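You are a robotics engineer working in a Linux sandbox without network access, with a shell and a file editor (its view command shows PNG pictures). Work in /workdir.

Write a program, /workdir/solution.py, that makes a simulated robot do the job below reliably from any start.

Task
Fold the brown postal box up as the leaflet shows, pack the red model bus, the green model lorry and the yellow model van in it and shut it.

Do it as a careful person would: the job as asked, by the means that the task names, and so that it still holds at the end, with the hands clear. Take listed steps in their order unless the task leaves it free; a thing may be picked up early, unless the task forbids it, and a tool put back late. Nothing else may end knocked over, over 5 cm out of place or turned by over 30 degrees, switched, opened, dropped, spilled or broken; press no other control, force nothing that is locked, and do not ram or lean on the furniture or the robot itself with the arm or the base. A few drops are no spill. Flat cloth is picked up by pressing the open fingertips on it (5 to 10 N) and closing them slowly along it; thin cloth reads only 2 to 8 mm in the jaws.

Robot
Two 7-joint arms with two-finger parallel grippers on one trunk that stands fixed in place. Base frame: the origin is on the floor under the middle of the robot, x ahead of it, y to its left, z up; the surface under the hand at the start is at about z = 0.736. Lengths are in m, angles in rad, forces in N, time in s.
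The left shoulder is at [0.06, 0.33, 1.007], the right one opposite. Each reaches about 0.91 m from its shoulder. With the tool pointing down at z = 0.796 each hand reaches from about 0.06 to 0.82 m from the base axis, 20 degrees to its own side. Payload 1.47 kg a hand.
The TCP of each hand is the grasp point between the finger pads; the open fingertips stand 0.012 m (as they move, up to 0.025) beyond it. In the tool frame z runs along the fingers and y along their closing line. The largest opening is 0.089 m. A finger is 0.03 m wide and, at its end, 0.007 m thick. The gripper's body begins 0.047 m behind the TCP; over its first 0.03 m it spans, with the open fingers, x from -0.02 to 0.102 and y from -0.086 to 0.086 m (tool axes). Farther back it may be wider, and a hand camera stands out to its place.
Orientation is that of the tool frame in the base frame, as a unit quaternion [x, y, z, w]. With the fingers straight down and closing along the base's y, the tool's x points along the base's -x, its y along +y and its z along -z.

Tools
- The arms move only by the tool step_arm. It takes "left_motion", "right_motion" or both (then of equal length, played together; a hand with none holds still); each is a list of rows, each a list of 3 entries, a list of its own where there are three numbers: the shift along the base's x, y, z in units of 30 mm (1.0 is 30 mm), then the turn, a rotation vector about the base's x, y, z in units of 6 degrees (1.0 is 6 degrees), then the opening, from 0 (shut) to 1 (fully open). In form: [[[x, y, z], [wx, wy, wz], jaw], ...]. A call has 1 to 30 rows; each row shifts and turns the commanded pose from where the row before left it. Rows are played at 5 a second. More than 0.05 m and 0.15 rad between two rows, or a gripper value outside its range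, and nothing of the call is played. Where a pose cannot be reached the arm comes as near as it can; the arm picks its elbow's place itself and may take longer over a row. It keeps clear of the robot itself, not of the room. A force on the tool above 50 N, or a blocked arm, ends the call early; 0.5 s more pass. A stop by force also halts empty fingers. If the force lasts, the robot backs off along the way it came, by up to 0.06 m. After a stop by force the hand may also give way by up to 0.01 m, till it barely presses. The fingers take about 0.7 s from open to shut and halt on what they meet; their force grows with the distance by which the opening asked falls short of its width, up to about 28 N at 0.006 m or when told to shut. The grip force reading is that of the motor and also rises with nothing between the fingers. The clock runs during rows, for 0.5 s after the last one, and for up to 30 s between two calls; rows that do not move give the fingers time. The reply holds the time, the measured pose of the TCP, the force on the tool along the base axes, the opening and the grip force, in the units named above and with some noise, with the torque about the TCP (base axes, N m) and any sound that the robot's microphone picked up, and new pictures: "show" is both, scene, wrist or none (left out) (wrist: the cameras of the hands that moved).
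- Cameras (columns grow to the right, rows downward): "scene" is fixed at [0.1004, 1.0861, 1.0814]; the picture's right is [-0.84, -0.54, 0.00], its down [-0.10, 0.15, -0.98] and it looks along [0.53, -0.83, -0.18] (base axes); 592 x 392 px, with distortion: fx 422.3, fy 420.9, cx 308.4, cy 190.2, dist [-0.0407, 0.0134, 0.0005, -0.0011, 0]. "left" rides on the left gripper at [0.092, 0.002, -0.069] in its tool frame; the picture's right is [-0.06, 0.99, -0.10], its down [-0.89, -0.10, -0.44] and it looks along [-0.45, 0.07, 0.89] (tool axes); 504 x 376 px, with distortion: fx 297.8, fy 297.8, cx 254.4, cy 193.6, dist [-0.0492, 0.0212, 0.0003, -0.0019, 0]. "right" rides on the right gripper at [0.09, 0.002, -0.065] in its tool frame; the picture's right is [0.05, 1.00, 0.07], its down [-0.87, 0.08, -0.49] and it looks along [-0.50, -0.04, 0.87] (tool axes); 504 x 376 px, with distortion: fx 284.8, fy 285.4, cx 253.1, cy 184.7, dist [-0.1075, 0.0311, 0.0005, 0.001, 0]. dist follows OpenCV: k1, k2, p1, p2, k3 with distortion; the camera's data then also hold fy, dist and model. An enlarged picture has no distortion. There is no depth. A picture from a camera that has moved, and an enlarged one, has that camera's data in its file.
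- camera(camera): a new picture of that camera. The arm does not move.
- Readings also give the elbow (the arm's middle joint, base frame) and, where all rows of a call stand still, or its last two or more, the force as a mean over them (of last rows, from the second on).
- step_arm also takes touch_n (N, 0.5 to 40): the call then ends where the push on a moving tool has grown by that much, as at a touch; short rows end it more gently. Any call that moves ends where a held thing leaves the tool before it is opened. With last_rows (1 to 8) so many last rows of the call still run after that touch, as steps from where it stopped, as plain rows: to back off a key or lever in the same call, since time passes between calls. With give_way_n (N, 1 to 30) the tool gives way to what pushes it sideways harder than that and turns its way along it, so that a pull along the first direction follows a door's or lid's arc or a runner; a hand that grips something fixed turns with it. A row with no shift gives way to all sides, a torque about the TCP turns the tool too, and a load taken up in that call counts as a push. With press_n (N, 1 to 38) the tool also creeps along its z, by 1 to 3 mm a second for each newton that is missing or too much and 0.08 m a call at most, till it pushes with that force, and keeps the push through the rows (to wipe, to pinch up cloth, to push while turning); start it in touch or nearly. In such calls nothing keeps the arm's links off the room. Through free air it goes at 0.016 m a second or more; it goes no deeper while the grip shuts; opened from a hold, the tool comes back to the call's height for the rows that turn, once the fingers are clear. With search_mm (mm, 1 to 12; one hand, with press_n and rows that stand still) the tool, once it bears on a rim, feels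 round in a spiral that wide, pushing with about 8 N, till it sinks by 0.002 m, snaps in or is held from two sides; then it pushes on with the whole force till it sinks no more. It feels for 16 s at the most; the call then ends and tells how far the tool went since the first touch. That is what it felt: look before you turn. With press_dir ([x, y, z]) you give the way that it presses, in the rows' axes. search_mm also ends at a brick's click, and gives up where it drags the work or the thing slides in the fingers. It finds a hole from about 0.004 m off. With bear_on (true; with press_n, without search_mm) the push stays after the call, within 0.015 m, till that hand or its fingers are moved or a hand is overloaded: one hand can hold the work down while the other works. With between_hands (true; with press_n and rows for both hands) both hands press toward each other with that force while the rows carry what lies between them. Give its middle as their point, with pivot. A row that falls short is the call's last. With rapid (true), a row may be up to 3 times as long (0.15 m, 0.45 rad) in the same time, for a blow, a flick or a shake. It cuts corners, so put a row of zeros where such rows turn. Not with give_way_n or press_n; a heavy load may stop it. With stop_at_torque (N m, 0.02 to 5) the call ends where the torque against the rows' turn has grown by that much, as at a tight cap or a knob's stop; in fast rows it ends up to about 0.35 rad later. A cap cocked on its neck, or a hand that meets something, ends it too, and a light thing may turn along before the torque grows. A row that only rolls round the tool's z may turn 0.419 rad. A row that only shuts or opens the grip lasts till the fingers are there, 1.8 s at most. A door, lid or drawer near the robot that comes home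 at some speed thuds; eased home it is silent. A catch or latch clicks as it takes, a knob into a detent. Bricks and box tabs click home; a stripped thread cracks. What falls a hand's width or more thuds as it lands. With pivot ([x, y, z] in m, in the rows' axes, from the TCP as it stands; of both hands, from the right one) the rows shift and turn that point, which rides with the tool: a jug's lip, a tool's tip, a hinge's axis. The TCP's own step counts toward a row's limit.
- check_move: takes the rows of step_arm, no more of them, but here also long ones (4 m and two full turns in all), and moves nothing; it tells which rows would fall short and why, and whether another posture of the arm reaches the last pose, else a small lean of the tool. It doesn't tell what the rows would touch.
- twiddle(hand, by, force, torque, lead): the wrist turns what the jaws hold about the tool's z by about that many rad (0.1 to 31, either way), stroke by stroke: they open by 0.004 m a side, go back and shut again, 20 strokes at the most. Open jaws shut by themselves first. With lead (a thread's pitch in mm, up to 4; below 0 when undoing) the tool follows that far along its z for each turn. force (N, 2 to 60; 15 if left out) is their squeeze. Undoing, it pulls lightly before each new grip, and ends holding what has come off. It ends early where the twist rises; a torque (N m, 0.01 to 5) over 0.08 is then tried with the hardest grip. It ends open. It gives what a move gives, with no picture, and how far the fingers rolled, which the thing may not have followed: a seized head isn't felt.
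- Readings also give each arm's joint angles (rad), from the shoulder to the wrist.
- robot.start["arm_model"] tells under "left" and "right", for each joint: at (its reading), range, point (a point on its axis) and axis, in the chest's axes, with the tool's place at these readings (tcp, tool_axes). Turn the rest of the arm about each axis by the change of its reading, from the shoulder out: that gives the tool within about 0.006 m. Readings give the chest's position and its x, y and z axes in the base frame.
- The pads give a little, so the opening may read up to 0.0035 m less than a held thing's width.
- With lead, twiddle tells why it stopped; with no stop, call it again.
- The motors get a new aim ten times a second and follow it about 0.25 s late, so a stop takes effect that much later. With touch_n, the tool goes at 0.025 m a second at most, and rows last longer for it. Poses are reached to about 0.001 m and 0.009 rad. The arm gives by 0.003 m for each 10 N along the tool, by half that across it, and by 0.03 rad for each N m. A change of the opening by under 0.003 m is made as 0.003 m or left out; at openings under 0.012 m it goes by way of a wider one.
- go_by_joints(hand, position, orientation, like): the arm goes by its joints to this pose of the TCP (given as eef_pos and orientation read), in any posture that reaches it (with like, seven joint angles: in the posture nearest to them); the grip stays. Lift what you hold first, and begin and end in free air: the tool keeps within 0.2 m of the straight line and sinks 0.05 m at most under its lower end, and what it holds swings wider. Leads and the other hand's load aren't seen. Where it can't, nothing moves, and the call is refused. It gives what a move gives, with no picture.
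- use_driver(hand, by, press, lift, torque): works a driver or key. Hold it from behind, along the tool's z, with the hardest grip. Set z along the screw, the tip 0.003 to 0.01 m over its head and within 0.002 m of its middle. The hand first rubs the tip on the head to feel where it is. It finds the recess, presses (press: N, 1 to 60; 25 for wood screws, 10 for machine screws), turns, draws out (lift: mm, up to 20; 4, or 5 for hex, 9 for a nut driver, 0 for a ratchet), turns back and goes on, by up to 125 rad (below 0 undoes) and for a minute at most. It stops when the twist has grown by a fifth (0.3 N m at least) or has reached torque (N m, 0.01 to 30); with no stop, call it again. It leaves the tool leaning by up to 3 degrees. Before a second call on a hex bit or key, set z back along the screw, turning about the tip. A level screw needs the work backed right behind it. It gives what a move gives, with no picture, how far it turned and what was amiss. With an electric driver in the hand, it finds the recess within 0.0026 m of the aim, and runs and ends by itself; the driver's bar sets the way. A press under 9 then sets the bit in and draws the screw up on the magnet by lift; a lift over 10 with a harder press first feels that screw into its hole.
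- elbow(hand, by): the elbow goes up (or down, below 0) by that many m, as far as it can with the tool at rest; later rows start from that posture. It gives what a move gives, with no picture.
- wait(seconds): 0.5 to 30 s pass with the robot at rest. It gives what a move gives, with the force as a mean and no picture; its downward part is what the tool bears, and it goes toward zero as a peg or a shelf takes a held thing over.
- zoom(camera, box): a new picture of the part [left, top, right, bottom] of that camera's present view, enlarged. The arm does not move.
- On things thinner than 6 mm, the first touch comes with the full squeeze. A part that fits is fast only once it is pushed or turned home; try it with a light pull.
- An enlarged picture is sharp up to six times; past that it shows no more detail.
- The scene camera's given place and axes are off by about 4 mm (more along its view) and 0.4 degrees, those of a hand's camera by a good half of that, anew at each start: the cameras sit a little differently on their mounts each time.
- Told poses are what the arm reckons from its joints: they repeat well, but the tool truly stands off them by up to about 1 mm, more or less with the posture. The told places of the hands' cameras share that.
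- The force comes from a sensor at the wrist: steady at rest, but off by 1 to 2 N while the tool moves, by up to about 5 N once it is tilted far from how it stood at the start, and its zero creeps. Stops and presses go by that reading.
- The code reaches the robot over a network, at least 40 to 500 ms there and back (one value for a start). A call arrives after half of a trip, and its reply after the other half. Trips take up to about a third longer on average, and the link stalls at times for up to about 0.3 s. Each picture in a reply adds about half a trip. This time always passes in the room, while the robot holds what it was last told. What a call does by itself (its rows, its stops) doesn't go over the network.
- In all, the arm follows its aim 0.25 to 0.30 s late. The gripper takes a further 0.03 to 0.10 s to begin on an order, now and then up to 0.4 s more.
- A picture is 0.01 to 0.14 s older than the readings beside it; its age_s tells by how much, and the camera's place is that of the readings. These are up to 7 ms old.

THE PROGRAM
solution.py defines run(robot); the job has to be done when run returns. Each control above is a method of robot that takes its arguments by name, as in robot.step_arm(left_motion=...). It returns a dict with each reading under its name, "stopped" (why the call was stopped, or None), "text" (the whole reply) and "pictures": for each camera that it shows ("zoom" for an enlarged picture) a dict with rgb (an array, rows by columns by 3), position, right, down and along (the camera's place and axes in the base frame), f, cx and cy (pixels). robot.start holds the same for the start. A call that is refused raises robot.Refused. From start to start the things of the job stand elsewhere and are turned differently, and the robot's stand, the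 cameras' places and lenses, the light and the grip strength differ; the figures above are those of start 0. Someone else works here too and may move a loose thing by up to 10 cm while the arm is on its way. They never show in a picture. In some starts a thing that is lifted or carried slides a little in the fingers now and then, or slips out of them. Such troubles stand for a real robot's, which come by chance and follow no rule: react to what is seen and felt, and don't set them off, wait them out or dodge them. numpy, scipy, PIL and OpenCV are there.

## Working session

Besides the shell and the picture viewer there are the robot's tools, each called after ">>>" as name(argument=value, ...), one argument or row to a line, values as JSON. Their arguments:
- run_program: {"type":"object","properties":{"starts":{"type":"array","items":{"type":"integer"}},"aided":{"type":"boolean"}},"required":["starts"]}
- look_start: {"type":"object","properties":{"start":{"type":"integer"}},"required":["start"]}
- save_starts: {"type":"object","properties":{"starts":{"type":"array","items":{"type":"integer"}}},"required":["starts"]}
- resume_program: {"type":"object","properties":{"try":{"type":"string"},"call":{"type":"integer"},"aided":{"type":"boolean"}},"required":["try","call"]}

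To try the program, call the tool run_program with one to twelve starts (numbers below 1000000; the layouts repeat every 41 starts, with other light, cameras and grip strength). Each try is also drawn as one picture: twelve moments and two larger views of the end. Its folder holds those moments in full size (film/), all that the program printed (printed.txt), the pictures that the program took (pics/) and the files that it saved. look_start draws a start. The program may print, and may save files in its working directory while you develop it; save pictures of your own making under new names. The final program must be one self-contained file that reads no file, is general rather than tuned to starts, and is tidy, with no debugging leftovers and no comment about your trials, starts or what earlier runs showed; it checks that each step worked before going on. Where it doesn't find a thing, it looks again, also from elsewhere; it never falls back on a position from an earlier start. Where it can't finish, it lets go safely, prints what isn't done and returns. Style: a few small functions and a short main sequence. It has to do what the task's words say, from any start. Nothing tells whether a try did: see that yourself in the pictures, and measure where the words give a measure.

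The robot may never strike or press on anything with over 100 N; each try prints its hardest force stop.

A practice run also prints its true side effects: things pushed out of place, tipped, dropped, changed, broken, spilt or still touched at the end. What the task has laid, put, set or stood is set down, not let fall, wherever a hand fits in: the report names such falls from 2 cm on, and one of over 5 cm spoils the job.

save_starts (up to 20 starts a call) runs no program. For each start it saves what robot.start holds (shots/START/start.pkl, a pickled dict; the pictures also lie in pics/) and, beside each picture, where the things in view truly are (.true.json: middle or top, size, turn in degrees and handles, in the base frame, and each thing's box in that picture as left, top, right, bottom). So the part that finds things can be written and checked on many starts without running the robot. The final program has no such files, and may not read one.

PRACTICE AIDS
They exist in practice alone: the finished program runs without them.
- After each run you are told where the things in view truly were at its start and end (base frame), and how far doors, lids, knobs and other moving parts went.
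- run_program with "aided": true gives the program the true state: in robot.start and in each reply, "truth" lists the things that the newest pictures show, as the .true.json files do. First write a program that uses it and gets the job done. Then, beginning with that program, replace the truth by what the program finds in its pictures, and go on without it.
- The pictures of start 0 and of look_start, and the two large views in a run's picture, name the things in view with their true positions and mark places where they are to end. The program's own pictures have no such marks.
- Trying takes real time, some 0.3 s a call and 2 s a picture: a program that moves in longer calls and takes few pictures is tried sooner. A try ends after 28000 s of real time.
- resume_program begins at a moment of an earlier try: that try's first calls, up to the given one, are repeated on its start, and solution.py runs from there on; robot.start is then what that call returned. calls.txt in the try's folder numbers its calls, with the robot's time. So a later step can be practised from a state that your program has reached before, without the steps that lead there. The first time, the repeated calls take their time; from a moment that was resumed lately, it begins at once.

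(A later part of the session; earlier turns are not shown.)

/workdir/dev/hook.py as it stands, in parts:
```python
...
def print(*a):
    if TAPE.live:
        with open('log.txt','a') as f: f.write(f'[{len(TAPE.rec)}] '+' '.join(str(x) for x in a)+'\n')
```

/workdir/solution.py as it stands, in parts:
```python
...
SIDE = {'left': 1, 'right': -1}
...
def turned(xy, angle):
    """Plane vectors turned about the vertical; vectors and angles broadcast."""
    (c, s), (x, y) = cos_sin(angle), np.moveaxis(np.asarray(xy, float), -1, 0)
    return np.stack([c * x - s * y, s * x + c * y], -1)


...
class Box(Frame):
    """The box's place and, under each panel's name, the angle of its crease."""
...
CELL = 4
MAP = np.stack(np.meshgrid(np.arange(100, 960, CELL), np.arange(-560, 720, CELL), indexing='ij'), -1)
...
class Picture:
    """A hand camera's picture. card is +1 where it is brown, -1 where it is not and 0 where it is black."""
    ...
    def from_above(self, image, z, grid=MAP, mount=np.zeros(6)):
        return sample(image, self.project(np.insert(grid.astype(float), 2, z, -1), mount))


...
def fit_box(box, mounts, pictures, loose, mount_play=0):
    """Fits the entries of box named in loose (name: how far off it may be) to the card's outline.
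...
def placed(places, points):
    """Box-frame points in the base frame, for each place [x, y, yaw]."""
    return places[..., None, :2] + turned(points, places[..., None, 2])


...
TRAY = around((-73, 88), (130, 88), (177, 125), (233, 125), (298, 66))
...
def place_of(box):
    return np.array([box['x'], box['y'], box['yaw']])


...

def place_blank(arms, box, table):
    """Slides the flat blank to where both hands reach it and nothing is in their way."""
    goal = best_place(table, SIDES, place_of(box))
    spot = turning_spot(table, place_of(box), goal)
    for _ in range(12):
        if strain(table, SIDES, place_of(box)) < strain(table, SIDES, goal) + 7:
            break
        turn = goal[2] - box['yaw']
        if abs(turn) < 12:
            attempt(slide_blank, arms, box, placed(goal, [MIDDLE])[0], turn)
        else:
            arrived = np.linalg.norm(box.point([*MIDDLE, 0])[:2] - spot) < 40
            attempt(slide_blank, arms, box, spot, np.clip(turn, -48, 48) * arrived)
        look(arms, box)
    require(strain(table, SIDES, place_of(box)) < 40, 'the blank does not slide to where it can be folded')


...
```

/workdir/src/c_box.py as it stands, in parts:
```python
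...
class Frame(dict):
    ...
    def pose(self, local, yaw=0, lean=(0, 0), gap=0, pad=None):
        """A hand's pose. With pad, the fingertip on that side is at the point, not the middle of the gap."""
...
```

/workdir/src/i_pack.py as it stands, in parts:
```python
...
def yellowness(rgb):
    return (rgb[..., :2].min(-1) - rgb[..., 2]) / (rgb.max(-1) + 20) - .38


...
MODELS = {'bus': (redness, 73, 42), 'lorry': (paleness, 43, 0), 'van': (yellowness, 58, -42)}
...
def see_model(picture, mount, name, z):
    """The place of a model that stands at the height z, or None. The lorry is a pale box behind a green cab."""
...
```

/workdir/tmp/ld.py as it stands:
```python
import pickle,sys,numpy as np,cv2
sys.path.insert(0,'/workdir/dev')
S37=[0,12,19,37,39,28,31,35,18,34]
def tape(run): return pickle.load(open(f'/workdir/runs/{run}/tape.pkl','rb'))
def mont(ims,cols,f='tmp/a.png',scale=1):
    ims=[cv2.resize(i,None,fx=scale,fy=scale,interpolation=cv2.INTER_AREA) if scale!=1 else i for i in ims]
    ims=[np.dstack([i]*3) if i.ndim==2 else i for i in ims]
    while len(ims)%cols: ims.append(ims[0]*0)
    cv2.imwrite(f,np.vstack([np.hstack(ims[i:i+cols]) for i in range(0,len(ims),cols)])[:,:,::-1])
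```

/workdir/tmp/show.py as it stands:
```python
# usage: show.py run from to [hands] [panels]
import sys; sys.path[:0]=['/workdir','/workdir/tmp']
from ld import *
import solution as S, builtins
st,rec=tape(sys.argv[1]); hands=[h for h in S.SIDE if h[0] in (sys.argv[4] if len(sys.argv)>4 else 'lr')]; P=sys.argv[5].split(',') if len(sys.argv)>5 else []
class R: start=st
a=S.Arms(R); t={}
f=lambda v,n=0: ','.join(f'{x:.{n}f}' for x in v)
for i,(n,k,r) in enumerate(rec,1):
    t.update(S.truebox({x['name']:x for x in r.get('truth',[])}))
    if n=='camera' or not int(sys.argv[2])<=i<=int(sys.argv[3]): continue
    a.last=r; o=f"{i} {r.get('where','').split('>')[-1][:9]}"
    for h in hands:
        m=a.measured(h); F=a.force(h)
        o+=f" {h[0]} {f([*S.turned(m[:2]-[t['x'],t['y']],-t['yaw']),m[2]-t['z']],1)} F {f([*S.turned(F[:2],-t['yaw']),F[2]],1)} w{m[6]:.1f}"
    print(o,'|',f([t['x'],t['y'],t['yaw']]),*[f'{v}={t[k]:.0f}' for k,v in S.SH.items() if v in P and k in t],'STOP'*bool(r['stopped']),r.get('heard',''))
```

```bash
cd /workdir && cat > sm <<'E'
#!/usr/bin/env python3
import sys,glob,re,time
for d in sorted(glob.glob(f'/workdir/runs/{sys.argv[1]}_start*'),key=lambda d:int(d.split('start')[1])):
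    L=open(d+'/log.txt').read().split('\n'); o=[]; info=[]
    for l in L:
        m=re.search(r'look ([\d.]+)x(\d+) at \S+ e (\S+)',l)
        if m:
            e=max(abs(float(v)) for v in m[3].split(','))
            if float(m[1])<.85 or e>2.5: o.append(l)
            info+=[f'{k}{v}' for k,v in re.findall(r' (LS|RS|IW|LW|RW|FL|LID) -?\d+/(-?\d+)',l) if f'{k}{v}' not in info]
        elif 'ajar' in l: info.append('aj'+l.split()[-1][:2])
        elif 'slide' in l and '!' not in l: info.append('s')
        elif 'goal' in l:
            if float(l.split()[-1])>5: o.append(l)
        elif ' set ' in l:
            m=re.search(r'\[\(\[(.*?)\], (\S+?)\)',l); info.append(l.split()[2][0]+(':'+','.join(str(int(float(v))) for v in m[1].split(','))+('T'+m[2])*(m[2]!='0') if m else '?'))
        elif 'survey' in l:
            if float(l.split()[2])<.95 or abs(float(l.split()[4]))>1: o.append(l)
        elif 'glance' in l:
            if float(l.split()[2])<.45: o.append(l)
        elif l.endswith('lock_inner_wall heard: click, click'): pass
        elif ' end ' in l: info.append(l.split('{')[0])
        elif l: o.append(l)
    print('==',d.split('start')[1],' '.join(info))
    for l in o[:int(sys.argv[2]) if len(sys.argv)>2 else 8]: print('  ',re.sub(r'\(the readings.*?stop\)|; the commanded pose.*|fold_box>|work>|attempt>|, approached as far as the arm can','',l)[:190])
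print(time.ctime())
E
chmod +x sm; ./sm 043 3; ./mk2 0 && echo OK
```

```text
== 4 LS88 RS87 aj11 IW83 IW65 IW93 IW91 [237] end 548.3 
   [193] Looking again: the tabs do not click home.
   [230] Looking again: the tabs do not click home.
   [235] Not done: folding, packing and shutting the box, because the front wall does not stay folded.
== 12 s LS86 RS87 aj15 IW85 IW66 IW92 LW98 RW96 aj12 FL55 v:8,-42,13,0 l:3,0,13,1 b:0,42,13,0 IW93 LID92 FL88 LID94 FL86 [370] end 1011.9 
== 19 s s s s LS85 RS88 [131] end 308.9 
   [18] goal [372 276 -21] strain 325.0 14.0
   [129]    ! place_tray>approach stopped in row 15 (right hand): the force on the tool passed its limit at 50 N 
   [129] Not done: folding, packing and shutting the box, because stopped in row 15 (right hand): the force on the tool passed its limit at 50 N 
Mon Jan  4 14:46:16 2027
OK
```

>>> run_program(
  starts=[4,19,35,28,1,0],
  aided=true,
)

```text
start 4: the program ran to its end; ended at 783 s after 318 calls; force stops 0; side effects: none; picture: runs/044_start4/film.png
truly, at the start (base frame, m): brown postal box middle [0.47, 0.114, 0.745], turned -87.0 degrees; red model bus middle [0.377, -0.203, 0.763], turned 48.0 degrees; brown postal box inside top [0.471, 0.114, 0.747], turned -87.0 degrees; green model lorry middle [0.431, -0.237, 0.764], turned -119.0 degrees; yellow model van middle [0.509, -0.253, 0.763], turned -168.0 degrees; model board middle [0.449, -0.241, 0.748], turned 50.0 degrees; brown postal box front wall middle [0.373, 0.109, 0.745], turned to -0.0 degrees (shut 90.0, open 0.0); brown postal box wall top middle [0.344, 0.108, 0.745], turned to -0.0 degrees (shut 90.0, open 0.0); brown postal box inner wall middle [0.315, 0.107, 0.745], turned to -0.0 degrees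 (shut 90.0, open 0.0); brown postal box right front ear middle [0.377, -0.002, 0.745], turned to -0.0 degrees (shut 90.0, open 0.0); brown postal box right side middle [0.475, 0.002, 0.745], turned to -0.0 degrees (shut 90.0, open 0.0); brown postal box left front ear middle [0.367, 0.221, 0.745], turned to -0.0 degrees (shut 90.0, open 0.0); brown postal box left side middle [0.465, 0.226, 0.745], turned to -0.0 degrees (shut 90.0, open 0.0); brown postal box right back ear middle [0.571, 0.006, 0.745], turned to 0.0 degrees (shut 90.0, open 0.0); brown postal box back wall middle [0.567, 0.118, 0.745], turned to -0.0 degrees (shut 90.0, open 0.0); brown postal box left back ear middle [0.561, 0.23, 0.745], turned to 0.0 degrees (shut 90.0, open 0.0)
truly, at the end (base frame, m): brown postal box right lid wing middle [0.372, 0.034, 0.777], turned to 96.4 degrees (shut 90.0, open 0.0); brown postal box left lid wing middle [0.373, 0.194, 0.777], turned to 97.2 degrees (shut 90.0, open 0.0); brown postal box left side middle [0.369, 0.201, 0.771], turned to 89.5 degrees (shut 90.0, open 0.0); brown postal box right side middle [0.368, 0.027, 0.771], turned to 89.5 degrees (shut 90.0, open 0.0); brown postal box lid middle [0.375, 0.114, 0.796], turned to 92.9 degrees (shut 90.0, open 0.0); brown postal box back wall middle [0.441, 0.114, 0.771], turned to 87.6 degrees (shut 90.0, open 0.0); brown postal box wall top middle [0.3, 0.115, 0.797], turned to 86.0 degrees (shut 90.0, open 0.0); brown postal box lid flap middle [0.308, 0.114, 0.774], turned to 86.8 degrees (shut 90.0, open 0.0); brown postal box inner wall middle [0.304, 0.115, 0.772], turned to 93.2 degrees (shut 90.0, open 0.0); brown postal box front wall middle [0.297, 0.115, 0.771], turned to 89.4 degrees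 (shut 90.0, open 0.0); model board middle [0.45, -0.242, 0.748], turned 50.0 degrees; small yellow t-shirt middle [0.584, 0.553, 0.774], its own corners (two of the hem, then the upper outer ends) [[0.531, 0.536, 0.745], [0.542, 0.599, 0.745], [0.564, 0.648, 0.745], [0.629, 0.537, 0.745]], the middle of its top edge [0.571, 0.604, 0.777], 21% lying open
truly, parts that move: brown postal box front wall turns from 90 (shut) to 0 (open) degrees: -0 at the start, -0 to 90.6 on the way, 89.4 at the end; brown postal box wall top turns from 90 (shut) to 0 (open) degrees: -0 at the start, -0.8 to 87.3 on the way, 86 at the end; brown postal box inner wall turns from 90 (shut) to 0 (open) degrees: -0 at the start, -0 to 137 on the way, 93.2 at the end; brown postal box right front ear turns from 90 (shut) to 0 (open) degrees: -0 at the start, -47.2 to 158.8 on the way, 89.6 at the end; brown postal box right side turns from 90 (shut) to 0 (open) degrees: -0 at the start, -0 to 151.6 on the way, 89.5 at the end; brown postal box left front ear turns from 90 (shut) to 0 (open) degrees: -0 at the start, -36.1 to 158.9 on the way, 89.6 at the end; brown postal box left side turns from 90 (shut) to 0 (open) degrees: -0 at the start, -0 to 148.8 on the way, 89.5 at the end; brown postal box right back ear turns from 90 (shut) to 0 (open) degrees: 0 at the start, -47.2 to 158.9 on the way, 89.4 at the end

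start 19: the program ran to its end; ended at 347 s after 151 calls; force stops 0; side effects: none; picture: runs/044_start19/film.png
truly, at the start (base frame, m): brown postal box middle [0.401, 0.238, 0.742], turned 6.0 degrees; red model bus middle [0.47, -0.027, 0.761], turned -117.0 degrees; brown postal box inside top [0.401, 0.24, 0.743], turned 6.0 degrees; green model lorry middle [0.355, -0.016, 0.76], turned -119.0 degrees; yellow model van middle [0.395, -0.044, 0.761], turned -137.0 degrees; model board middle [0.4, -0.031, 0.745], turned -98.0 degrees; brown postal box front wall middle [0.412, 0.142, 0.742], turned to -0.0 degrees (shut 90.0, open 0.0); brown postal box back wall middle [0.39, 0.335, 0.742], turned to -0.0 degrees (shut 90.0, open 0.0); brown postal box left side middle [0.289, 0.226, 0.742], turned to -0.0 degrees (shut 90.0, open 0.0); brown postal box right side middle [0.512, 0.251, 0.742], turned to -0.0 degrees (shut 90.0, open 0.0); brown postal box wall top middle [0.415, 0.113, 0.742], turned to -0.0 degrees (shut 90.0, open 0.0); brown postal box left front ear middle [0.301, 0.129, 0.742], turned to -0.0 degrees (shut 90.0, open 0.0); brown postal box right front ear middle [0.523, 0.154, 0.742], turned to -0.0 degrees (shut 90.0, open 0.0); brown postal box left back ear middle [0.279, 0.322, 0.742], turned to 0.0 degrees (shut 90.0, open 0.0); brown postal box inner wall middle [0.418, 0.085, 0.742], turned to -0.0 degrees (shut 90.0, open 0.0); brown postal box right back ear middle [0.501, 0.347, 0.742], turned to 0.0 degrees (shut 90.0, open 0.0)
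truly, at the end (base frame, m): brown postal box middle [0.467, 0.163, 0.742], turned -122.0 degrees; red model bus middle [0.47, -0.027, 0.761], turned -117.0 degrees; brown postal box inside top [0.469, 0.162, 0.743], turned -122.0 degrees; green model lorry middle [0.355, -0.016, 0.76], turned -119.0 degrees; yellow model van middle [0.395, -0.044, 0.761], turned -137.0 degrees; brown postal box left side middle [0.515, 0.24, 0.767], turned to 80.0 degrees (shut 90.0, open 0.0); brown postal box left back ear middle [0.567, 0.177, 0.772], turned to 70.8 degrees (shut 90.0, open 0.0); brown postal box left front ear middle [0.439, 0.254, 0.772], turned to 83.0 degrees (shut 90.0, open 0.0); brown postal box right lid wing middle [0.573, -0.022, 0.774], turned to 0.1 degrees (shut 90.0, open 0.0); brown postal box right back ear middle [0.497, 0.073, 0.77], turned to 81.7 degrees (shut 90.0, open 0.0); brown postal box right front ear middle [0.375, 0.15, 0.77], turned to 83.1 degrees (shut 90.0, open 0.0); brown postal box right side middle [0.42, 0.088, 0.767], turned to 85.2 degrees (shut 90.0, open 0.0); brown postal box back wall middle [0.549, 0.112, 0.749], turned to 15.7 degrees (shut 90.0, open 0.0); model board middle [0.4, -0.031, 0.745], turned -98.0 degrees; brown postal box front wall middle [0.385, 0.214, 0.742], turned to 0.1 degrees (shut 90.0, open 0.0); brown postal box lid middle [0.624, 0.065, 0.773], turned to -0.3 degrees (shut 90.0, open 0.0)
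truly, parts that move: brown postal box front wall turns from 90 (shut) to 0 (open) degrees: -0 at the start, -0 to 0.1 on the way, 0.1 at the end; brown postal box back wall turns from 90 (shut) to 0 (open) degrees: -0 at the start, -0 to 15.7 on the way, 15.7 at the end; brown postal box left side turns from 90 (shut) to 0 (open) degrees: -0 at the start, -0 to 146.8 on the way, 80 at the end; brown postal box right side turns from 90 (shut) to 0 (open) degrees: -0 at the start, -0 to 153.8 on the way, 85.2 at the end; brown postal box wall top turns from 90 (shut) to 0 (open) degrees: -0 at the start, -0.1 to -0 on the way, -0.1 at the end; brown postal box left front ear turns from 90 (shut) to 0 (open) degrees: -0 at the start, -27.9 to 159.4 on the way, 83 at the end; brown postal box right front ear turns from 90 (shut) to 0 (open) degrees: -0 at the start, -55.2 to 158.2 on the way, 83.1 at the end; brown postal box left back ear turns from 90 (shut) to 0 (open) degrees: 0 at the start, -27.9 to 159 on the way, 70.8 at the end

start 35: the program ran to its end; ended at 913 s after 406 calls; force stops 0; side effects: none; picture: runs/044_start35/film.png
truly, at the start (base frame, m): brown postal box middle [0.495, 0.128, 0.738], turned 60.0 degrees; red model bus middle [0.396, -0.155, 0.756], turned -9.0 degrees; brown postal box inside top [0.494, 0.129, 0.739], turned 60.0 degrees; green model lorry middle [0.313, -0.236, 0.756], turned -132.0 degrees; yellow model van middle [0.355, -0.195, 0.756], turned -51.0 degrees; brown postal box back wall middle [0.411, 0.176, 0.738], turned to -0.0 degrees (shut 90.0, open 0.0); brown postal box left back ear middle [0.356, 0.078, 0.738], turned to 0.0 degrees (shut 90.0, open 0.0); brown postal box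 left side middle [0.44, 0.03, 0.738], turned to -0.0 degrees (shut 90.0, open 0.0); brown postal box right back ear middle [0.467, 0.273, 0.738], turned to 0.0 degrees (shut 90.0, open 0.0); brown postal box lid middle [0.331, 0.221, 0.738], turned to 0.0 degrees (shut 90.0, open 0.0); brown postal box right side middle [0.551, 0.225, 0.738], turned to -0.0 degrees (shut 90.0, open 0.0); brown postal box front wall middle [0.58, 0.08, 0.738], turned to -0.0 degrees (shut 90.0, open 0.0); brown postal box left lid wing middle [0.278, 0.135, 0.738], turned to 0.0 degrees (shut 90.0, open 0.0); model board middle [0.351, -0.199, 0.741], turned -46.0 degrees; brown postal box right lid wing middle [0.378, 0.311, 0.738], turned to 0.0 degrees (shut 90.0, open 0.0); brown postal box left front ear middle [0.525, -0.018, 0.738], turned to -0.0 degrees (shut 90.0, open 0.0)
truly, at the end (base frame, m): brown postal box right lid wing middle [0.365, 0.02, 0.769], turned to 98.0 degrees (shut 90.0, open 0.0); brown postal box left lid wing middle [0.364, 0.179, 0.769], turned to 97.6 degrees (shut 90.0, open 0.0); brown postal box right side middle [0.361, 0.013, 0.763], turned to 89.5 degrees (shut 90.0, open 0.0); brown postal box left side middle [0.36, 0.186, 0.763], turned to 89.5 degrees (shut 90.0, open 0.0); brown postal box lid middle [0.368, 0.1, 0.788], turned to 93.0 degrees (shut 90.0, open 0.0); brown postal box back wall middle [0.433, 0.1, 0.763], turned to 87.6 degrees (shut 90.0, open 0.0); brown postal box wall top middle [0.292, 0.099, 0.789], turned to 85.7 degrees (shut 90.0, open 0.0); brown postal box lid flap middle [0.3, 0.099, 0.766], turned to 86.7 degrees (shut 90.0, open 0.0); brown postal box inner wall middle [0.296, 0.099, 0.764], turned to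 93.5 degrees (shut 90.0, open 0.0); brown postal box front wall middle [0.289, 0.099, 0.763], turned to 89.4 degrees (shut 90.0, open 0.0); model board middle [0.352, -0.199, 0.741], turned -46.0 degrees; small yellow t-shirt middle [0.478, 0.566, 0.766], its own corners (two of the hem, then the upper outer ends) [[0.425, 0.546, 0.738], [0.434, 0.609, 0.738], [0.454, 0.66, 0.737], [0.524, 0.551, 0.737]], the middle of its top edge [0.463, 0.616, 0.769], 21% lying open; postal box leaflet middle [0.706, 0.498, 0.869], turned -81.0 degrees
truly, parts that move: brown postal box back wall turns from 90 (shut) to 0 (open) degrees: -0 at the start, -0.1 to 90.5 on the way, 87.6 at the end; brown postal box left back ear turns from 90 (shut) to 0 (open) degrees: 0 at the start, -37.7 to 158.7 on the way, 89.4 at the end; brown postal box left side turns from 90 (shut) to 0 (open) degrees: -0 at the start, -0 to 149.2 on the way, 89.5 at the end; brown postal box right back ear turns from 90 (shut) to 0 (open) degrees: 0 at the start, -45.7 to 159 on the way, 89.4 at the end; brown postal box lid turns from 90 (shut) to 0 (open) degrees: 0 at the start, -0.8 to 93 on the way, 93 at the end; brown postal box right side turns from 90 (shut) to 0 (open) degrees: -0 at the start, -0 to 151.2 on the way, 89.5 at the end; brown postal box front wall turns from 90 (shut) to 0 (open) degrees: -0 at the start, -0 to 90.6 on the way, 89.4 at the end; brown postal box left lid wing turns from 90 (shut) to 0 (open) degrees: 0 at the start, 0 to 166.5 on the way, 97.6 at the end

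start 28: the program ran to its end; ended at 797 s after 344 calls; force stops 0; side effects: none; picture: runs/044_start28/film.png
truly, at the start (base frame, m): brown postal box middle [0.407, 0.159, 0.735], turned -28.0 degrees; red model bus middle [0.469, -0.164, 0.753], turned 74.0 degrees; brown postal box inside top [0.408, 0.161, 0.736], turned -28.0 degrees; green model lorry middle [0.441, -0.098, 0.754], turned 85.0 degrees; yellow model van middle [0.378, -0.084, 0.754], turned -69.0 degrees; brown postal box back wall middle [0.452, 0.245, 0.735], turned to -0.0 degrees (shut 90.0, open 0.0); brown postal box right back ear middle [0.551, 0.193, 0.735], turned to 0.0 degrees (shut 90.0, open 0.0); brown postal box right side middle [0.507, 0.107, 0.735], turned to -0.0 degrees (shut 90.0, open 0.0); brown postal box lid middle [0.495, 0.327, 0.735], turned to 0.0 degrees (shut 90.0, open 0.0); brown postal box left back ear middle [0.353, 0.297, 0.735], turned to 0.0 degrees (shut 90.0, open 0.0); model board middle [0.429, -0.12, 0.738], turned -110.0 degrees; brown postal box right lid wing middle [0.586, 0.283, 0.735], turned to 0.0 degrees (shut 90.0, open 0.0); brown postal box left side middle [0.308, 0.211, 0.735], turned to -0.0 degrees (shut 90.0, open 0.0); light tent light switch middle [0.542, -0.416, 0.835], turned to -10.0 degrees (shut -10.0, open 10.0); brown postal box front wall middle [0.362, 0.073, 0.735], turned to -0.0 degrees (shut 90.0, open 0.0); brown postal box right front ear middle [0.461, 0.021, 0.735], turned to -0.0 degrees (shut 90.0, open 0.0)
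truly, at the end (base frame, m): brown postal box right lid wing middle [0.389, 0.034, 0.769], turned to 99.9 degrees (shut 90.0, open 0.0); brown postal box left lid wing middle [0.388, 0.192, 0.769], turned to 97.6 degrees (shut 90.0, open 0.0); brown postal box right side middle [0.385, 0.026, 0.761], turned to 89.4 degrees (shut 90.0, open 0.0); brown postal box lid middle [0.392, 0.113, 0.788], turned to 91.0 degrees (shut 90.0, open 0.0); brown postal box left side middle [0.385, 0.199, 0.761], turned to 89.4 degrees (shut 90.0, open 0.0); brown postal box back wall middle [0.458, 0.113, 0.761], turned to 87.4 degrees (shut 90.0, open 0.0); brown postal box wall top middle [0.316, 0.113, 0.786], turned to 85.1 degrees (shut 90.0, open 0.0); brown postal box lid flap middle [0.325, 0.113, 0.768], turned to 88.4 degrees (shut 90.0, open 0.0); model board middle [0.428, -0.119, 0.738], turned -110.0 degrees; brown postal box inner wall middle [0.32, 0.113, 0.761], turned to 94.0 degrees (shut 90.0, open 0.0); brown postal box front wall middle [0.313, 0.112, 0.761], turned to 89.5 degrees (shut 90.0, open 0.0)
truly, parts that move: brown postal box back wall turns from 90 (shut) to 0 (open) degrees: -0 at the start, -0.1 to 90.5 on the way, 87.4 at the end; brown postal box right back ear turns from 90 (shut) to 0 (open) degrees: 0 at the start, -49.9 to 158.6 on the way, 89.4 at the end; brown postal box right side turns from 90 (shut) to 0 (open) degrees: -0 at the start, -0 to 152.3 on the way, 89.4 at the end; brown postal box lid turns from 90 (shut) to 0 (open) degrees: 0 at the start, -0.7 to 91.6 on the way, 91 at the end; brown postal box left back ear turns from 90 (shut) to 0 (open) degrees: 0 at the start, -30.4 to 160 on the way, 89.4 at the end; brown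 postal box right lid wing turns from 90 (shut) to 0 (open) degrees: 0 at the start, 0 to 170.6 on the way, 99.9 at the end; brown postal box left side turns from 90 (shut) to 0 (open) degrees: -0 at the start, -0 to 147.5 on the way, 89.4 at the end; light tent light switch turns from -10 (shut) to 10 (open) degrees: -10 at the start, -10 to -10 on the way, -10 at the end

start 1: the program ran to its end; ended at 777 s after 299 calls; force stops 0; side effects: none; picture: runs/044_start1/film.png
truly, at the start (base frame, m): brown postal box middle [0.415, 0.256, 0.749], turned -71.0 degrees; red model bus middle [0.52, 0.014, 0.766], turned 96.0 degrees; brown postal box inside top [0.416, 0.256, 0.75], turned -71.0 degrees; green model lorry middle [0.457, -0.015, 0.766], turned 43.0 degrees; yellow model van middle [0.395, 0.018, 0.767], turned -97.0 degrees; model board middle [0.45, 0.0, 0.751], turned -92.0 degrees; brown postal box right front ear middle [0.36, 0.118, 0.749], turned to -0.0 degrees (shut 90.0, open 0.0); brown postal box left side middle [0.378, 0.362, 0.749], turned to -0.0 degrees (shut 90.0, open 0.0); brown postal box right side middle [0.452, 0.15, 0.749], turned to -0.0 degrees (shut 90.0, open 0.0); brown postal box left back ear middle [0.469, 0.393, 0.749], turned to 0.0 degrees (shut 90.0, open 0.0); brown postal box back wall middle [0.507, 0.288, 0.749], turned to -0.0 degrees (shut 90.0, open 0.0); brown postal box left front ear middle [0.286, 0.329, 0.749], turned to -0.0 degrees (shut 90.0, open 0.0); brown postal box front wall middle [0.323, 0.224, 0.749], turned to -0.0 degrees (shut 90.0, open 0.0); brown postal box left lid wing middle [0.563, 0.415, 0.749], turned to 0.0 degrees (shut 90.0, open 0.0); brown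 postal box lid middle [0.593, 0.318, 0.749], turned to 0.0 degrees (shut 90.0, open 0.0); brown postal box right back ear middle [0.543, 0.182, 0.749], turned to 0.0 degrees (shut 90.0, open 0.0)
truly, at the end (base frame, m): brown postal box middle [0.457, 0.211, 0.749], turned -99.0 degrees; red model bus middle [0.463, 0.252, 0.761], turned 170.0 degrees; brown postal box inside top [0.459, 0.211, 0.75], turned -99.0 degrees; green model lorry middle [0.456, 0.208, 0.76], turned -10.0 degrees; yellow model van middle [0.395, 0.018, 0.767], turned -97.0 degrees; brown postal box wall top middle [0.389, 0.222, 0.8], turned to 85.4 degrees (shut 90.0, open 0.0); brown postal box left side middle [0.47, 0.297, 0.774], turned to 89.5 degrees (shut 90.0, open 0.0); brown postal box left front ear middle [0.398, 0.278, 0.774], turned to 89.6 degrees (shut 90.0, open 0.0); brown postal box left back ear middle [0.536, 0.258, 0.774], turned to 84.8 degrees (shut 90.0, open 0.0); brown postal box inner wall middle [0.393, 0.221, 0.775], turned to 93.8 degrees (shut 90.0, open 0.0); brown postal box front wall middle [0.386, 0.222, 0.774], turned to 89.5 degrees (shut 90.0, open 0.0); brown postal box back wall middle [0.549, 0.197, 0.763], turned to 33.5 degrees (shut 90.0, open 0.0); brown postal box right front ear middle [0.38, 0.165, 0.775], turned to 89.6 degrees (shut 90.0, open 0.0); brown postal box right back ear middle [0.518, 0.142, 0.775], turned to 84.8 degrees (shut 90.0, open 0.0); brown postal box left lid wing middle [0.63, 0.263, 0.83], turned to 100.5 degrees (shut 90.0, open 0.0); brown postal box right side middle [0.443, 0.125, 0.774], turned to 89.1 degrees (shut 90.0, open 0.0)
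truly, parts that move: brown postal box right front ear turns from 90 (shut) to 0 (open) degrees: -0 at the start, -52.5 to 158.1 on the way, 89.6 at the end; brown postal box left side turns from 90 (shut) to 0 (open) degrees: -0 at the start, -0 to 147.8 on the way, 89.5 at the end; brown postal box right side turns from 90 (shut) to 0 (open) degrees: -0 at the start, -0 to 153 on the way, 89.1 at the end; brown postal box left back ear turns from 90 (shut) to 0 (open) degrees: 0 at the start, -31.7 to 159.8 on the way, 84.8 at the end; brown postal box back wall turns from 90 (shut) to 0 (open) degrees: -0 at the start, -0.1 to 83.2 on the way, 33.5 at the end; brown postal box left front ear turns from 90 (shut) to 0 (open) degrees: -0 at the start, -31.8 to 158.9 on the way, 89.6 at the end; brown postal box front wall turns from 90 (shut) to 0 (open) degrees: -0 at the start, -0 to 90.6 on the way, 89.5 at the end; brown postal box left lid wing turns from 90 (shut) to 0 (open) degrees: 0 at the start, 0 to 170.6 on the way, 100.5 at the end

start 0: the program ran to its end; ended at 765 s after 328 calls; force stops 0; side effects: none; picture: runs/044_start0/film.png
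truly, at the start (base frame, m): brown postal box middle [0.596, 0.17, 0.738], turned -88.0 degrees; red model bus middle [0.505, -0.164, 0.755], turned -89.0 degrees; brown postal box inside top [0.597, 0.17, 0.739], turned -88.0 degrees; green model lorry middle [0.561, -0.149, 0.756], turned 75.0 degrees; yellow model van middle [0.455, -0.15, 0.756], turned -73.0 degrees; model board middle [0.5, -0.164, 0.741], turned -89.0 degrees; brown postal box inner wall middle [0.441, 0.166, 0.738], turned to -0.0 degrees (shut 90.0, open 0.0); brown postal box wall top middle [0.47, 0.167, 0.738], turned to -0.0 degrees (shut 90.0, open 0.0); brown postal box front wall middle [0.499, 0.167, 0.738], turned to -0.0 degrees (shut 90.0, open 0.0); brown postal box left front ear middle [0.495, 0.279, 0.738], turned to -0.0 degrees (shut 90.0, open 0.0); brown postal box right front ear middle [0.501, 0.056, 0.738], turned to -0.0 degrees (shut 90.0, open 0.0); brown postal box left side middle [0.593, 0.282, 0.738], turned to -0.0 degrees (shut 90.0, open 0.0); brown postal box right side middle [0.599, 0.058, 0.738], turned to -0.0 degrees (shut 90.0, open 0.0); brown postal box back wall middle [0.693, 0.173, 0.738], turned to -0.0 degrees (shut 90.0, open 0.0); brown postal box left back ear middle [0.689, 0.285, 0.738], turned to 0.0 degrees (shut 90.0, open 0.0); props drawer middle [0.549, -0.586, 0.668], slid to 0.0 (shut 0.0, open 0.328)
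truly, at the end (base frame, m): brown postal box right lid wing middle [0.459, 0.022, 0.771], turned to 98.8 degrees (shut 90.0, open 0.0); brown postal box left lid wing middle [0.46, 0.181, 0.771], turned to 97.1 degrees (shut 90.0, open 0.0); brown postal box right side middle [0.455, 0.015, 0.764], turned to 89.4 degrees (shut 90.0, open 0.0); brown postal box left side middle [0.456, 0.188, 0.764], turned to 89.4 degrees (shut 90.0, open 0.0); brown postal box lid middle [0.463, 0.101, 0.79], turned to 91.8 degrees (shut 90.0, open 0.0); brown postal box back wall middle [0.528, 0.101, 0.764], turned to 87.5 degrees (shut 90.0, open 0.0); brown postal box wall top middle [0.387, 0.102, 0.789], turned to 86.2 degrees (shut 90.0, open 0.0); brown postal box lid flap middle [0.395, 0.102, 0.769], turned to 87.8 degrees (shut 90.0, open 0.0); brown postal box inner wall middle [0.391, 0.102, 0.764], turned to 93.0 degrees (shut 90.0, open 0.0); brown postal box front wall middle [0.384, 0.102, 0.764], turned to 89.4 degrees (shut 90.0, open 0.0); model board middle [0.501, -0.164, 0.741], turned -89.0 degrees
truly, parts that move: brown postal box inner wall turns from 90 (shut) to 0 (open) degrees: -0 at the start, -0 to 144.2 on the way, 93 at the end; brown postal box wall top turns from 90 (shut) to 0 (open) degrees: -0 at the start, -0.6 to 87.4 on the way, 86.2 at the end; brown postal box front wall turns from 90 (shut) to 0 (open) degrees: -0 at the start, -0 to 90.6 on the way, 89.4 at the end; brown postal box left front ear turns from 90 (shut) to 0 (open) degrees: -0 at the start, -29.2 to 157.8 on the way, 89.6 at the end; brown postal box right front ear turns from 90 (shut) to 0 (open) degrees: -0 at the start, -39.2 to 159.7 on the way, 89.6 at the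 end; brown postal box left side turns from 90 (shut) to 0 (open) degrees: -0 at the start, -0 to 147.2 on the way, 89.4 at the end; brown postal box right side turns from 90 (shut) to 0 (open) degrees: -0 at the start, -0 to 149.5 on the way, 89.4 at the end; brown postal box back wall turns from 90 (shut) to 0 (open) degrees: -0 at the start, -0.7 to 90.5 on the way, 87.5 at the end
```

```bash
cd /workdir && ./sm 044
```

```text
== 0 s LS85 RS86 IW84 IW67 LS89 IW93 LW97 FL55 l:-1,-1,13,0 v:-2,-41,13,-1 b:0,41,13,0 LID92 [328] end 765.0 
== 1 s LS86 RS89 aj12 IW86 IW68 LS89 IW94 FL55 l:1,0,13,0 b:1,40,14,-1 [299] end 776.8 
   [105] A step was broken off: the box has been moved.
   [263] goal [456 212  -9] strain 60.0 9.0
   [271] look 0.84x2 at 457,212,-9 e -1.4,0.6,-0.5
   [298]    ! pack>find_models right hand out of reach: row 3 (row 3: the arm is stretched; short by 0.02 m and 0.0 rad)
   [298] Not done: packing and shutting the box, because a pose is out of reach.
== 4 LS86 RS88 aj10 IW80 IW64 IW93 LW97 RW96 FL55 v:-1,-42,14,0 l:5,1,14,-1 b:2,43,13,0 LID93 [318] end 782.0 
== 19 s s s s s LS85 RS89 [151] end 347.3 
   [18] goal [372 276 -21] strain 325.0 12.0
   [150] LOOK FAILED the box is not found
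   [150] Not done: folding, packing and shutting the box, because the box is not found.
== 28 s s s LS86 RS88 aj10 IW84 IW69 LS89 IW94 LW98 RW100 FL56 v:0,-42,14,0 l:3,-1,14,0 b:1,42,13,0 LID91 [344] end 797.0 
   [34] look 0.74x2 at 369,234,3 e 0.4,-0.2,1.0
   [194] look 0.84x2 at 457,116,0 e -1.3,1.4,-0.1
   [214] look 0.83x2 at 457,116,-0 e -1.5,0.6,0.1 LW 94/98
== 35 s s s s s s s s s s LS86 RS87 aj10 IW84 IW67 IW93 LW98 RW98 aj12 FL58 l:3,0,14,0 b:1,42,14,0 v:7,-43,15,0 LID93 [406] end 912.2 
Mon Jan  4 15:06:16 2027
```

```bash
cd /workdir; tail -9 runs/044_start19/log.txt | cut -c1-170; sed -n '6,12p' runs/044_start1/log.txt | cut -c1-170; python3 tmp/show.py 044_start19 137 142 l BW,LS | cut -c1-150; python3 - <<'E'
import sys,glob; sys.path[:0]=['/workdir','/workdir/tmp']
from ld import *
from solution import *
import builtins
st,rec=tape('044_start19'); marks,(edge,room)=pickle.load(open('runs/044_start19/marks.pkl','rb'))
pics=[Picture(k['camera'],r['pictures'][k['camera']]) for n,k,r in rec[:18] if n=='camera']
z=marks[0][1]['z']
tops=np.array([np.where(p.from_above(p.rgb.max(2)>40,z)[...,None]>.99,p.from_above(p.rgb,z),np.nan) for p in pics])
im=np.nan_to_num(np.nanmedian(tops,0)).astype(np.uint8); im[room<0]//=2
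for pl,c in (([372,276,-21],(255,0,0)),([512,140,-12],(0,255,0)),([467,163,-32],(0,0,255))):
    for q in ((placed(np.array(pl,float),TRAY)-MAP[0,0])[:,::-1]/CELL).round().astype(int): cv2.circle(im,tuple(q.tolist()),1,c,-1)
im=cv2.resize(im[::-1,::-1],(592,392))
f=sorted(glob.glob('runs/044_start19/film/*'))[-1]
mont([im,cv2.resize(cv2.imread(f)[:,:,::-1],(592,392))],2)
E
```

```text
[60] look 1.00x2 at 373,275,-21 e -0.6,0.4,-0.0
[78] look 0.99x2 at 374,276,-21 e -0.1,0.2,0.0 LS 81/85
[96] look 0.98x2 at 374,276,-21 e -0.1,0.3,-0.1 RS 85/89
[116] look 0.99x2 at 375,276,-21 e -0.3,0.7,-0.1
[136] look 0.99x2 at 375,276,-22 e -0.4,0.0,0.1
[136] goal [512 140 -12] strain 206.0 -2.0
[150] LOOK FAILED the box is not found
[150] Not done: folding, packing and shutting the box, because the box is not found.
[151] end 347.3 {'LS': 80, 'RS': 85, 'LFE': 83, 'RFE': 83, 'LBE': 71, 'RBE': 82, 'FW': 0, 'BW': 16, 'LID': 0, 'RW': 0, 'x': 467, 'y': 163, 'yaw': -32, 'z': 740}
[62] look 0.97x2 at 421,278,-3 e -0.9,-0.1,-0.3 RS 85/89
[82] look 0.98x2 at 421,278,-3 e -1.0,-0.0,0.1
[102] look 0.97x2 at 425,279,-1 e -1.2,0.3,-0.0
[102] goal [516 172  -6] strain 147.0 -2.0
[105] A step was broken off: the box has been moved.
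[108] look 0.97x2 at 425,279,-1 e -1.2,0.5,-0.0
[116] look 0.94x2 at 518,169,-6 e -1.3,0.3,0.0
137 approach l 29.7,85.6,96.2 F 0.6,-0.1,0.2 w36.0 | 375,276,-22 LS=85 BW=0  
140 approach l 29.7,85.3,34.0 F 0.4,0.1,-0.2 w36.0 | 375,276,-22 LS=85 BW=0  
141 drag_tray l 49.0,94.4,34.3 F 0.1,-0.1,-0.5 w36.0 | 467,163,-32 LS=80 BW=16  
142 look l -2.0,103.5,240.5 F 0.4,-0.2,-0.2 w88.7 | 467,163,-32 LS=80 BW=16  <stdin>:9: RuntimeWarning: All-NaN slice encountered
```

View /workdir/tmp/a.png

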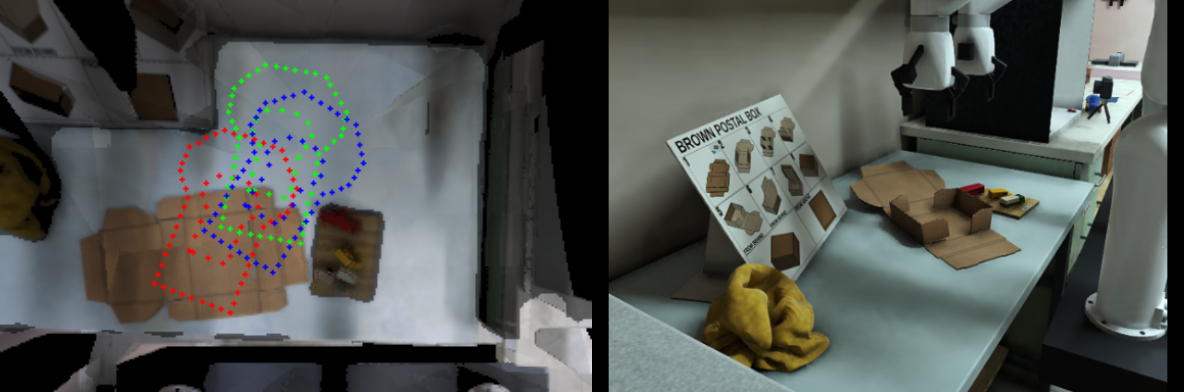

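```bash
cd /workdir && cat > tmp/t7.py <<'E'
import sys,glob; sys.path[:0]=['/workdir','/workdir/tmp']
from ld import *
exec(''.join(open(f).read() for f in sorted(glob.glob('/workdir/src/*.py'))))
st,rec=tape('044_start1'); marks,_=pickle.load(open('runs/044_start1/marks.pkl','rb'))
z=marks[0][1]['z']+9; mount=marks[0][3]['right']; ims=[]
for i,(n,k,r) in enumerate(rec):
    if n=='camera' and 'find_models' in r['where']:
        p=Picture('right',r['pictures']['right'])
        print(i+1,p.eye.round(),[n for n in MODELS if see_model(p,mount,n,z)])
        g=np.array([360,-70])+np.stack(np.meshgrid(range(200),range(140)),-1)
        rgb=p.from_above(p.rgb,z+22,g,mount)
        ims.append(np.vstack([rgb,np.dstack([np.clip(128+yellowness(rgb)*500,0,255)]*3)]).astype(np.uint8))
mont(ims[:4],4,scale=1.5)
E
python3 tmp/t7.py
```

```text
273 [ 465. -176. 1039.] ['lorry']
285 [ 465. -177. 1038.] []
287 [ 396.  -86. 1038.] ['bus', 'van']
```

View /workdir/tmp/a.png

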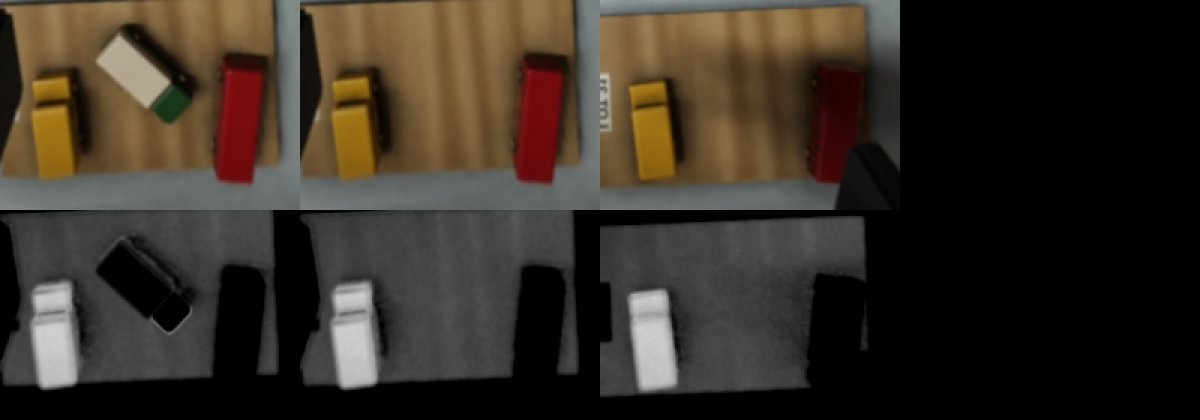

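```bash
cd /workdir && cat > tmp/t8.py <<'E'
# glance + model statistics on recorded runs: t8.py g|m runs...
import sys,glob; sys.path[:0]=['/workdir','/workdir/tmp']
from ld import *
import solution as H
exec(''.join(open(f).read() for f in sorted(glob.glob('/workdir/src/*.py'))))
for d in sorted(sum((glob.glob(f'/workdir/runs/{a}*') for a in sys.argv[2:]),[])):
    run=d.split('/')[-1]; st,rec=tape(run); marks,_=pickle.load(open(d+'/marks.pkl','rb')); o=[]
    if sys.argv[1]=='g':
        for kind,b,p,mounts,i in marks:
            j=next((k for k in range(i,min(i+9,len(rec))) if rec[k][0]=='camera'),None)
            if kind!='glance' or j is None: continue
            pics=[Picture(h,rec[j+n][2]['pictures'][h]) for n,h in enumerate(SIDE)]; res=[]
            for off in ((0,0),(12,0),(0,12),(40,30)):
                b2=Box(b,x=b['x']+off[0],y=b['y']+off[1]); g=Box(b2); q=fit_box(g,mounts,pics,dict(x=2,y=2,yaw=.7)); res.append((q,abs(place_of(g)-place_of(b2)).max()))
            w=rec[j][2]['where'].split('>'); w=[x for x in w if x not in('fold_box','work','attempt','place_tray','place_blank')][0]
            missed=[n for n,(q,s) in enumerate(res) if n and q>.3 and s<5]
            if res[0][0]<.6 or res[0][1]>3 or missed: o.append(f'{w}:{res[0][0]:.2f},{res[0][1]:.1f}{missed or ""}')
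    else:
        z=marks[0][1]['z']+9; mount=marks[0][3]['right']
        for i,(n,k,r) in enumerate(rec):
            if n=='camera' and 'pack' in r['where']:
                p=Picture('right',r['pictures']['right']); e=[]
                for t in r['truth']:
                    n=t['name'].split()[-1]; c=np.array(t.get('centre',[0,0,0]))*1000
                    if n not in MODELS or c[2]<z+7: continue
                    if 'pick' in r['where'] and np.linalg.norm(c[:2]-np.array(rec[i-1][2]['right_eef_pos'][:2])*1000)>20: continue
                    s=see_model(p,mount,n,z)
                    e.append(n[0]+('-' if not s else ','.join(f'{v:.0f}' for v in [*turned(place_of(s)[:2]-c[:2],-t['yaw']),(s['yaw']-t['yaw']+90)%180-90]).replace('-0','0')))
                o.append(('N ' if 'pick' in r['where'] else '| F ')+' '.join(e))
    print(run,*o)
E
python3 tmp/t8.py m 044; time python3 tmp/t8.py g 044_start1 044_start28 044_start0
```

```text
044_start0 | F b0,0,-1 l-1,1,0 v1,-1,0 N l-2,1,0 | F b-1,-1,-1 v1,0,-1 N v3,-1,-1 | F b0,-1,-1 N b2,-1,-1
044_start1 | F b- l-1,0,0 v- N l-1,0,0 | F b- v- | F b-1,4,-1 v2,0,0 N b0,0,0
044_start19
044_start28 | F b2,0,1 l1,1,0 v2,1,2 N v1,0,0 | F b1,0,1 l1,1,0 N l1,0,0 | F b1,0,0 N b-1,0,0
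044_start35 | F b- l1,-1,0 v- N l1,0,0 | F b- v- | F b0,1,0 v- N b- | F v- | F v- | F v- | F v0,0,0 N v-6,-1,3
044_start4 | F b- l0,-2,0 v0,-1,-1 N v-4,1,0 | F b- l0,-1,0 N l1,-1,0 | F b- | F b- | F b- | F b0,-1,1 N b1,-1,-1
044_start0
044_start1 drag_tray:0.83,5.2 drag_tray:0.92,4.4 drag_tray:0.47,0.7
044_start19
044_start28 raise_front_wall:0.73,2.0[1] lock_inner_wall:0.58,2.1
real	0m50.458s
user	0m50.525s
sys	0m0.128s
```

```bash
cd /workdir && cat > tmp/t7.py <<'E'
# crops of missed models: t7.py runs...
import sys,glob; sys.path[:0]=['/workdir','/workdir/tmp']
from ld import *
exec(''.join(open(f).read() for f in sorted(glob.glob('/workdir/src/*.py'))))
ims=[]
for d in sorted(sum((glob.glob(f'/workdir/runs/{a}*') for a in sys.argv[1:]),[])):
    st,rec=tape(d.split('/')[-1]); marks,_=pickle.load(open(d+'/marks.pkl','rb'))
    z=marks[0][1]['z']+9; mount=marks[0][3]['right']; seen=set()
    for i,(n,k,r) in enumerate(rec):
        if n=='camera' and 'pack' in r['where']:
            p=Picture('right',r['pictures']['right'])
            for t in r['truth']:
                n=t['name'].split()[-1]; c=np.array(t.get('centre',[0,0,0]))*1000
                if n not in MODELS or c[2]<z+7: continue
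                if 'pick' in r['where'] and np.linalg.norm(c[:2]-np.array(rec[i-1][2]['right_eef_pos'][:2])*1000)>20: continue
                key=(n,*(p.eye//20)); s=see_model(p,mount,n,z)
                if key in seen or (s and np.linalg.norm(place_of(s)[:2]-c[:2])<5): continue
                seen.add(key); rgb=p.from_above(p.rgb,z+22,c[:2]-55+np.stack(np.meshgrid(range(110),range(110)),-1),mount)
                im=np.vstack([rgb,np.dstack([np.clip(128+MODELS[n][0](rgb)*500,0,255)]*3)]).astype(np.uint8)
                cv2.putText(im,f"{d.split('start')[1]}:{i+1}",(2,122),0,.4,(0,255,0)); ims.append(im)
print(len(ims)); mont(ims[:20],min(10,len(ims)),scale=1.2)
E
python3 tmp/t7.py 044_start35 044_start4
```

```text
9
```

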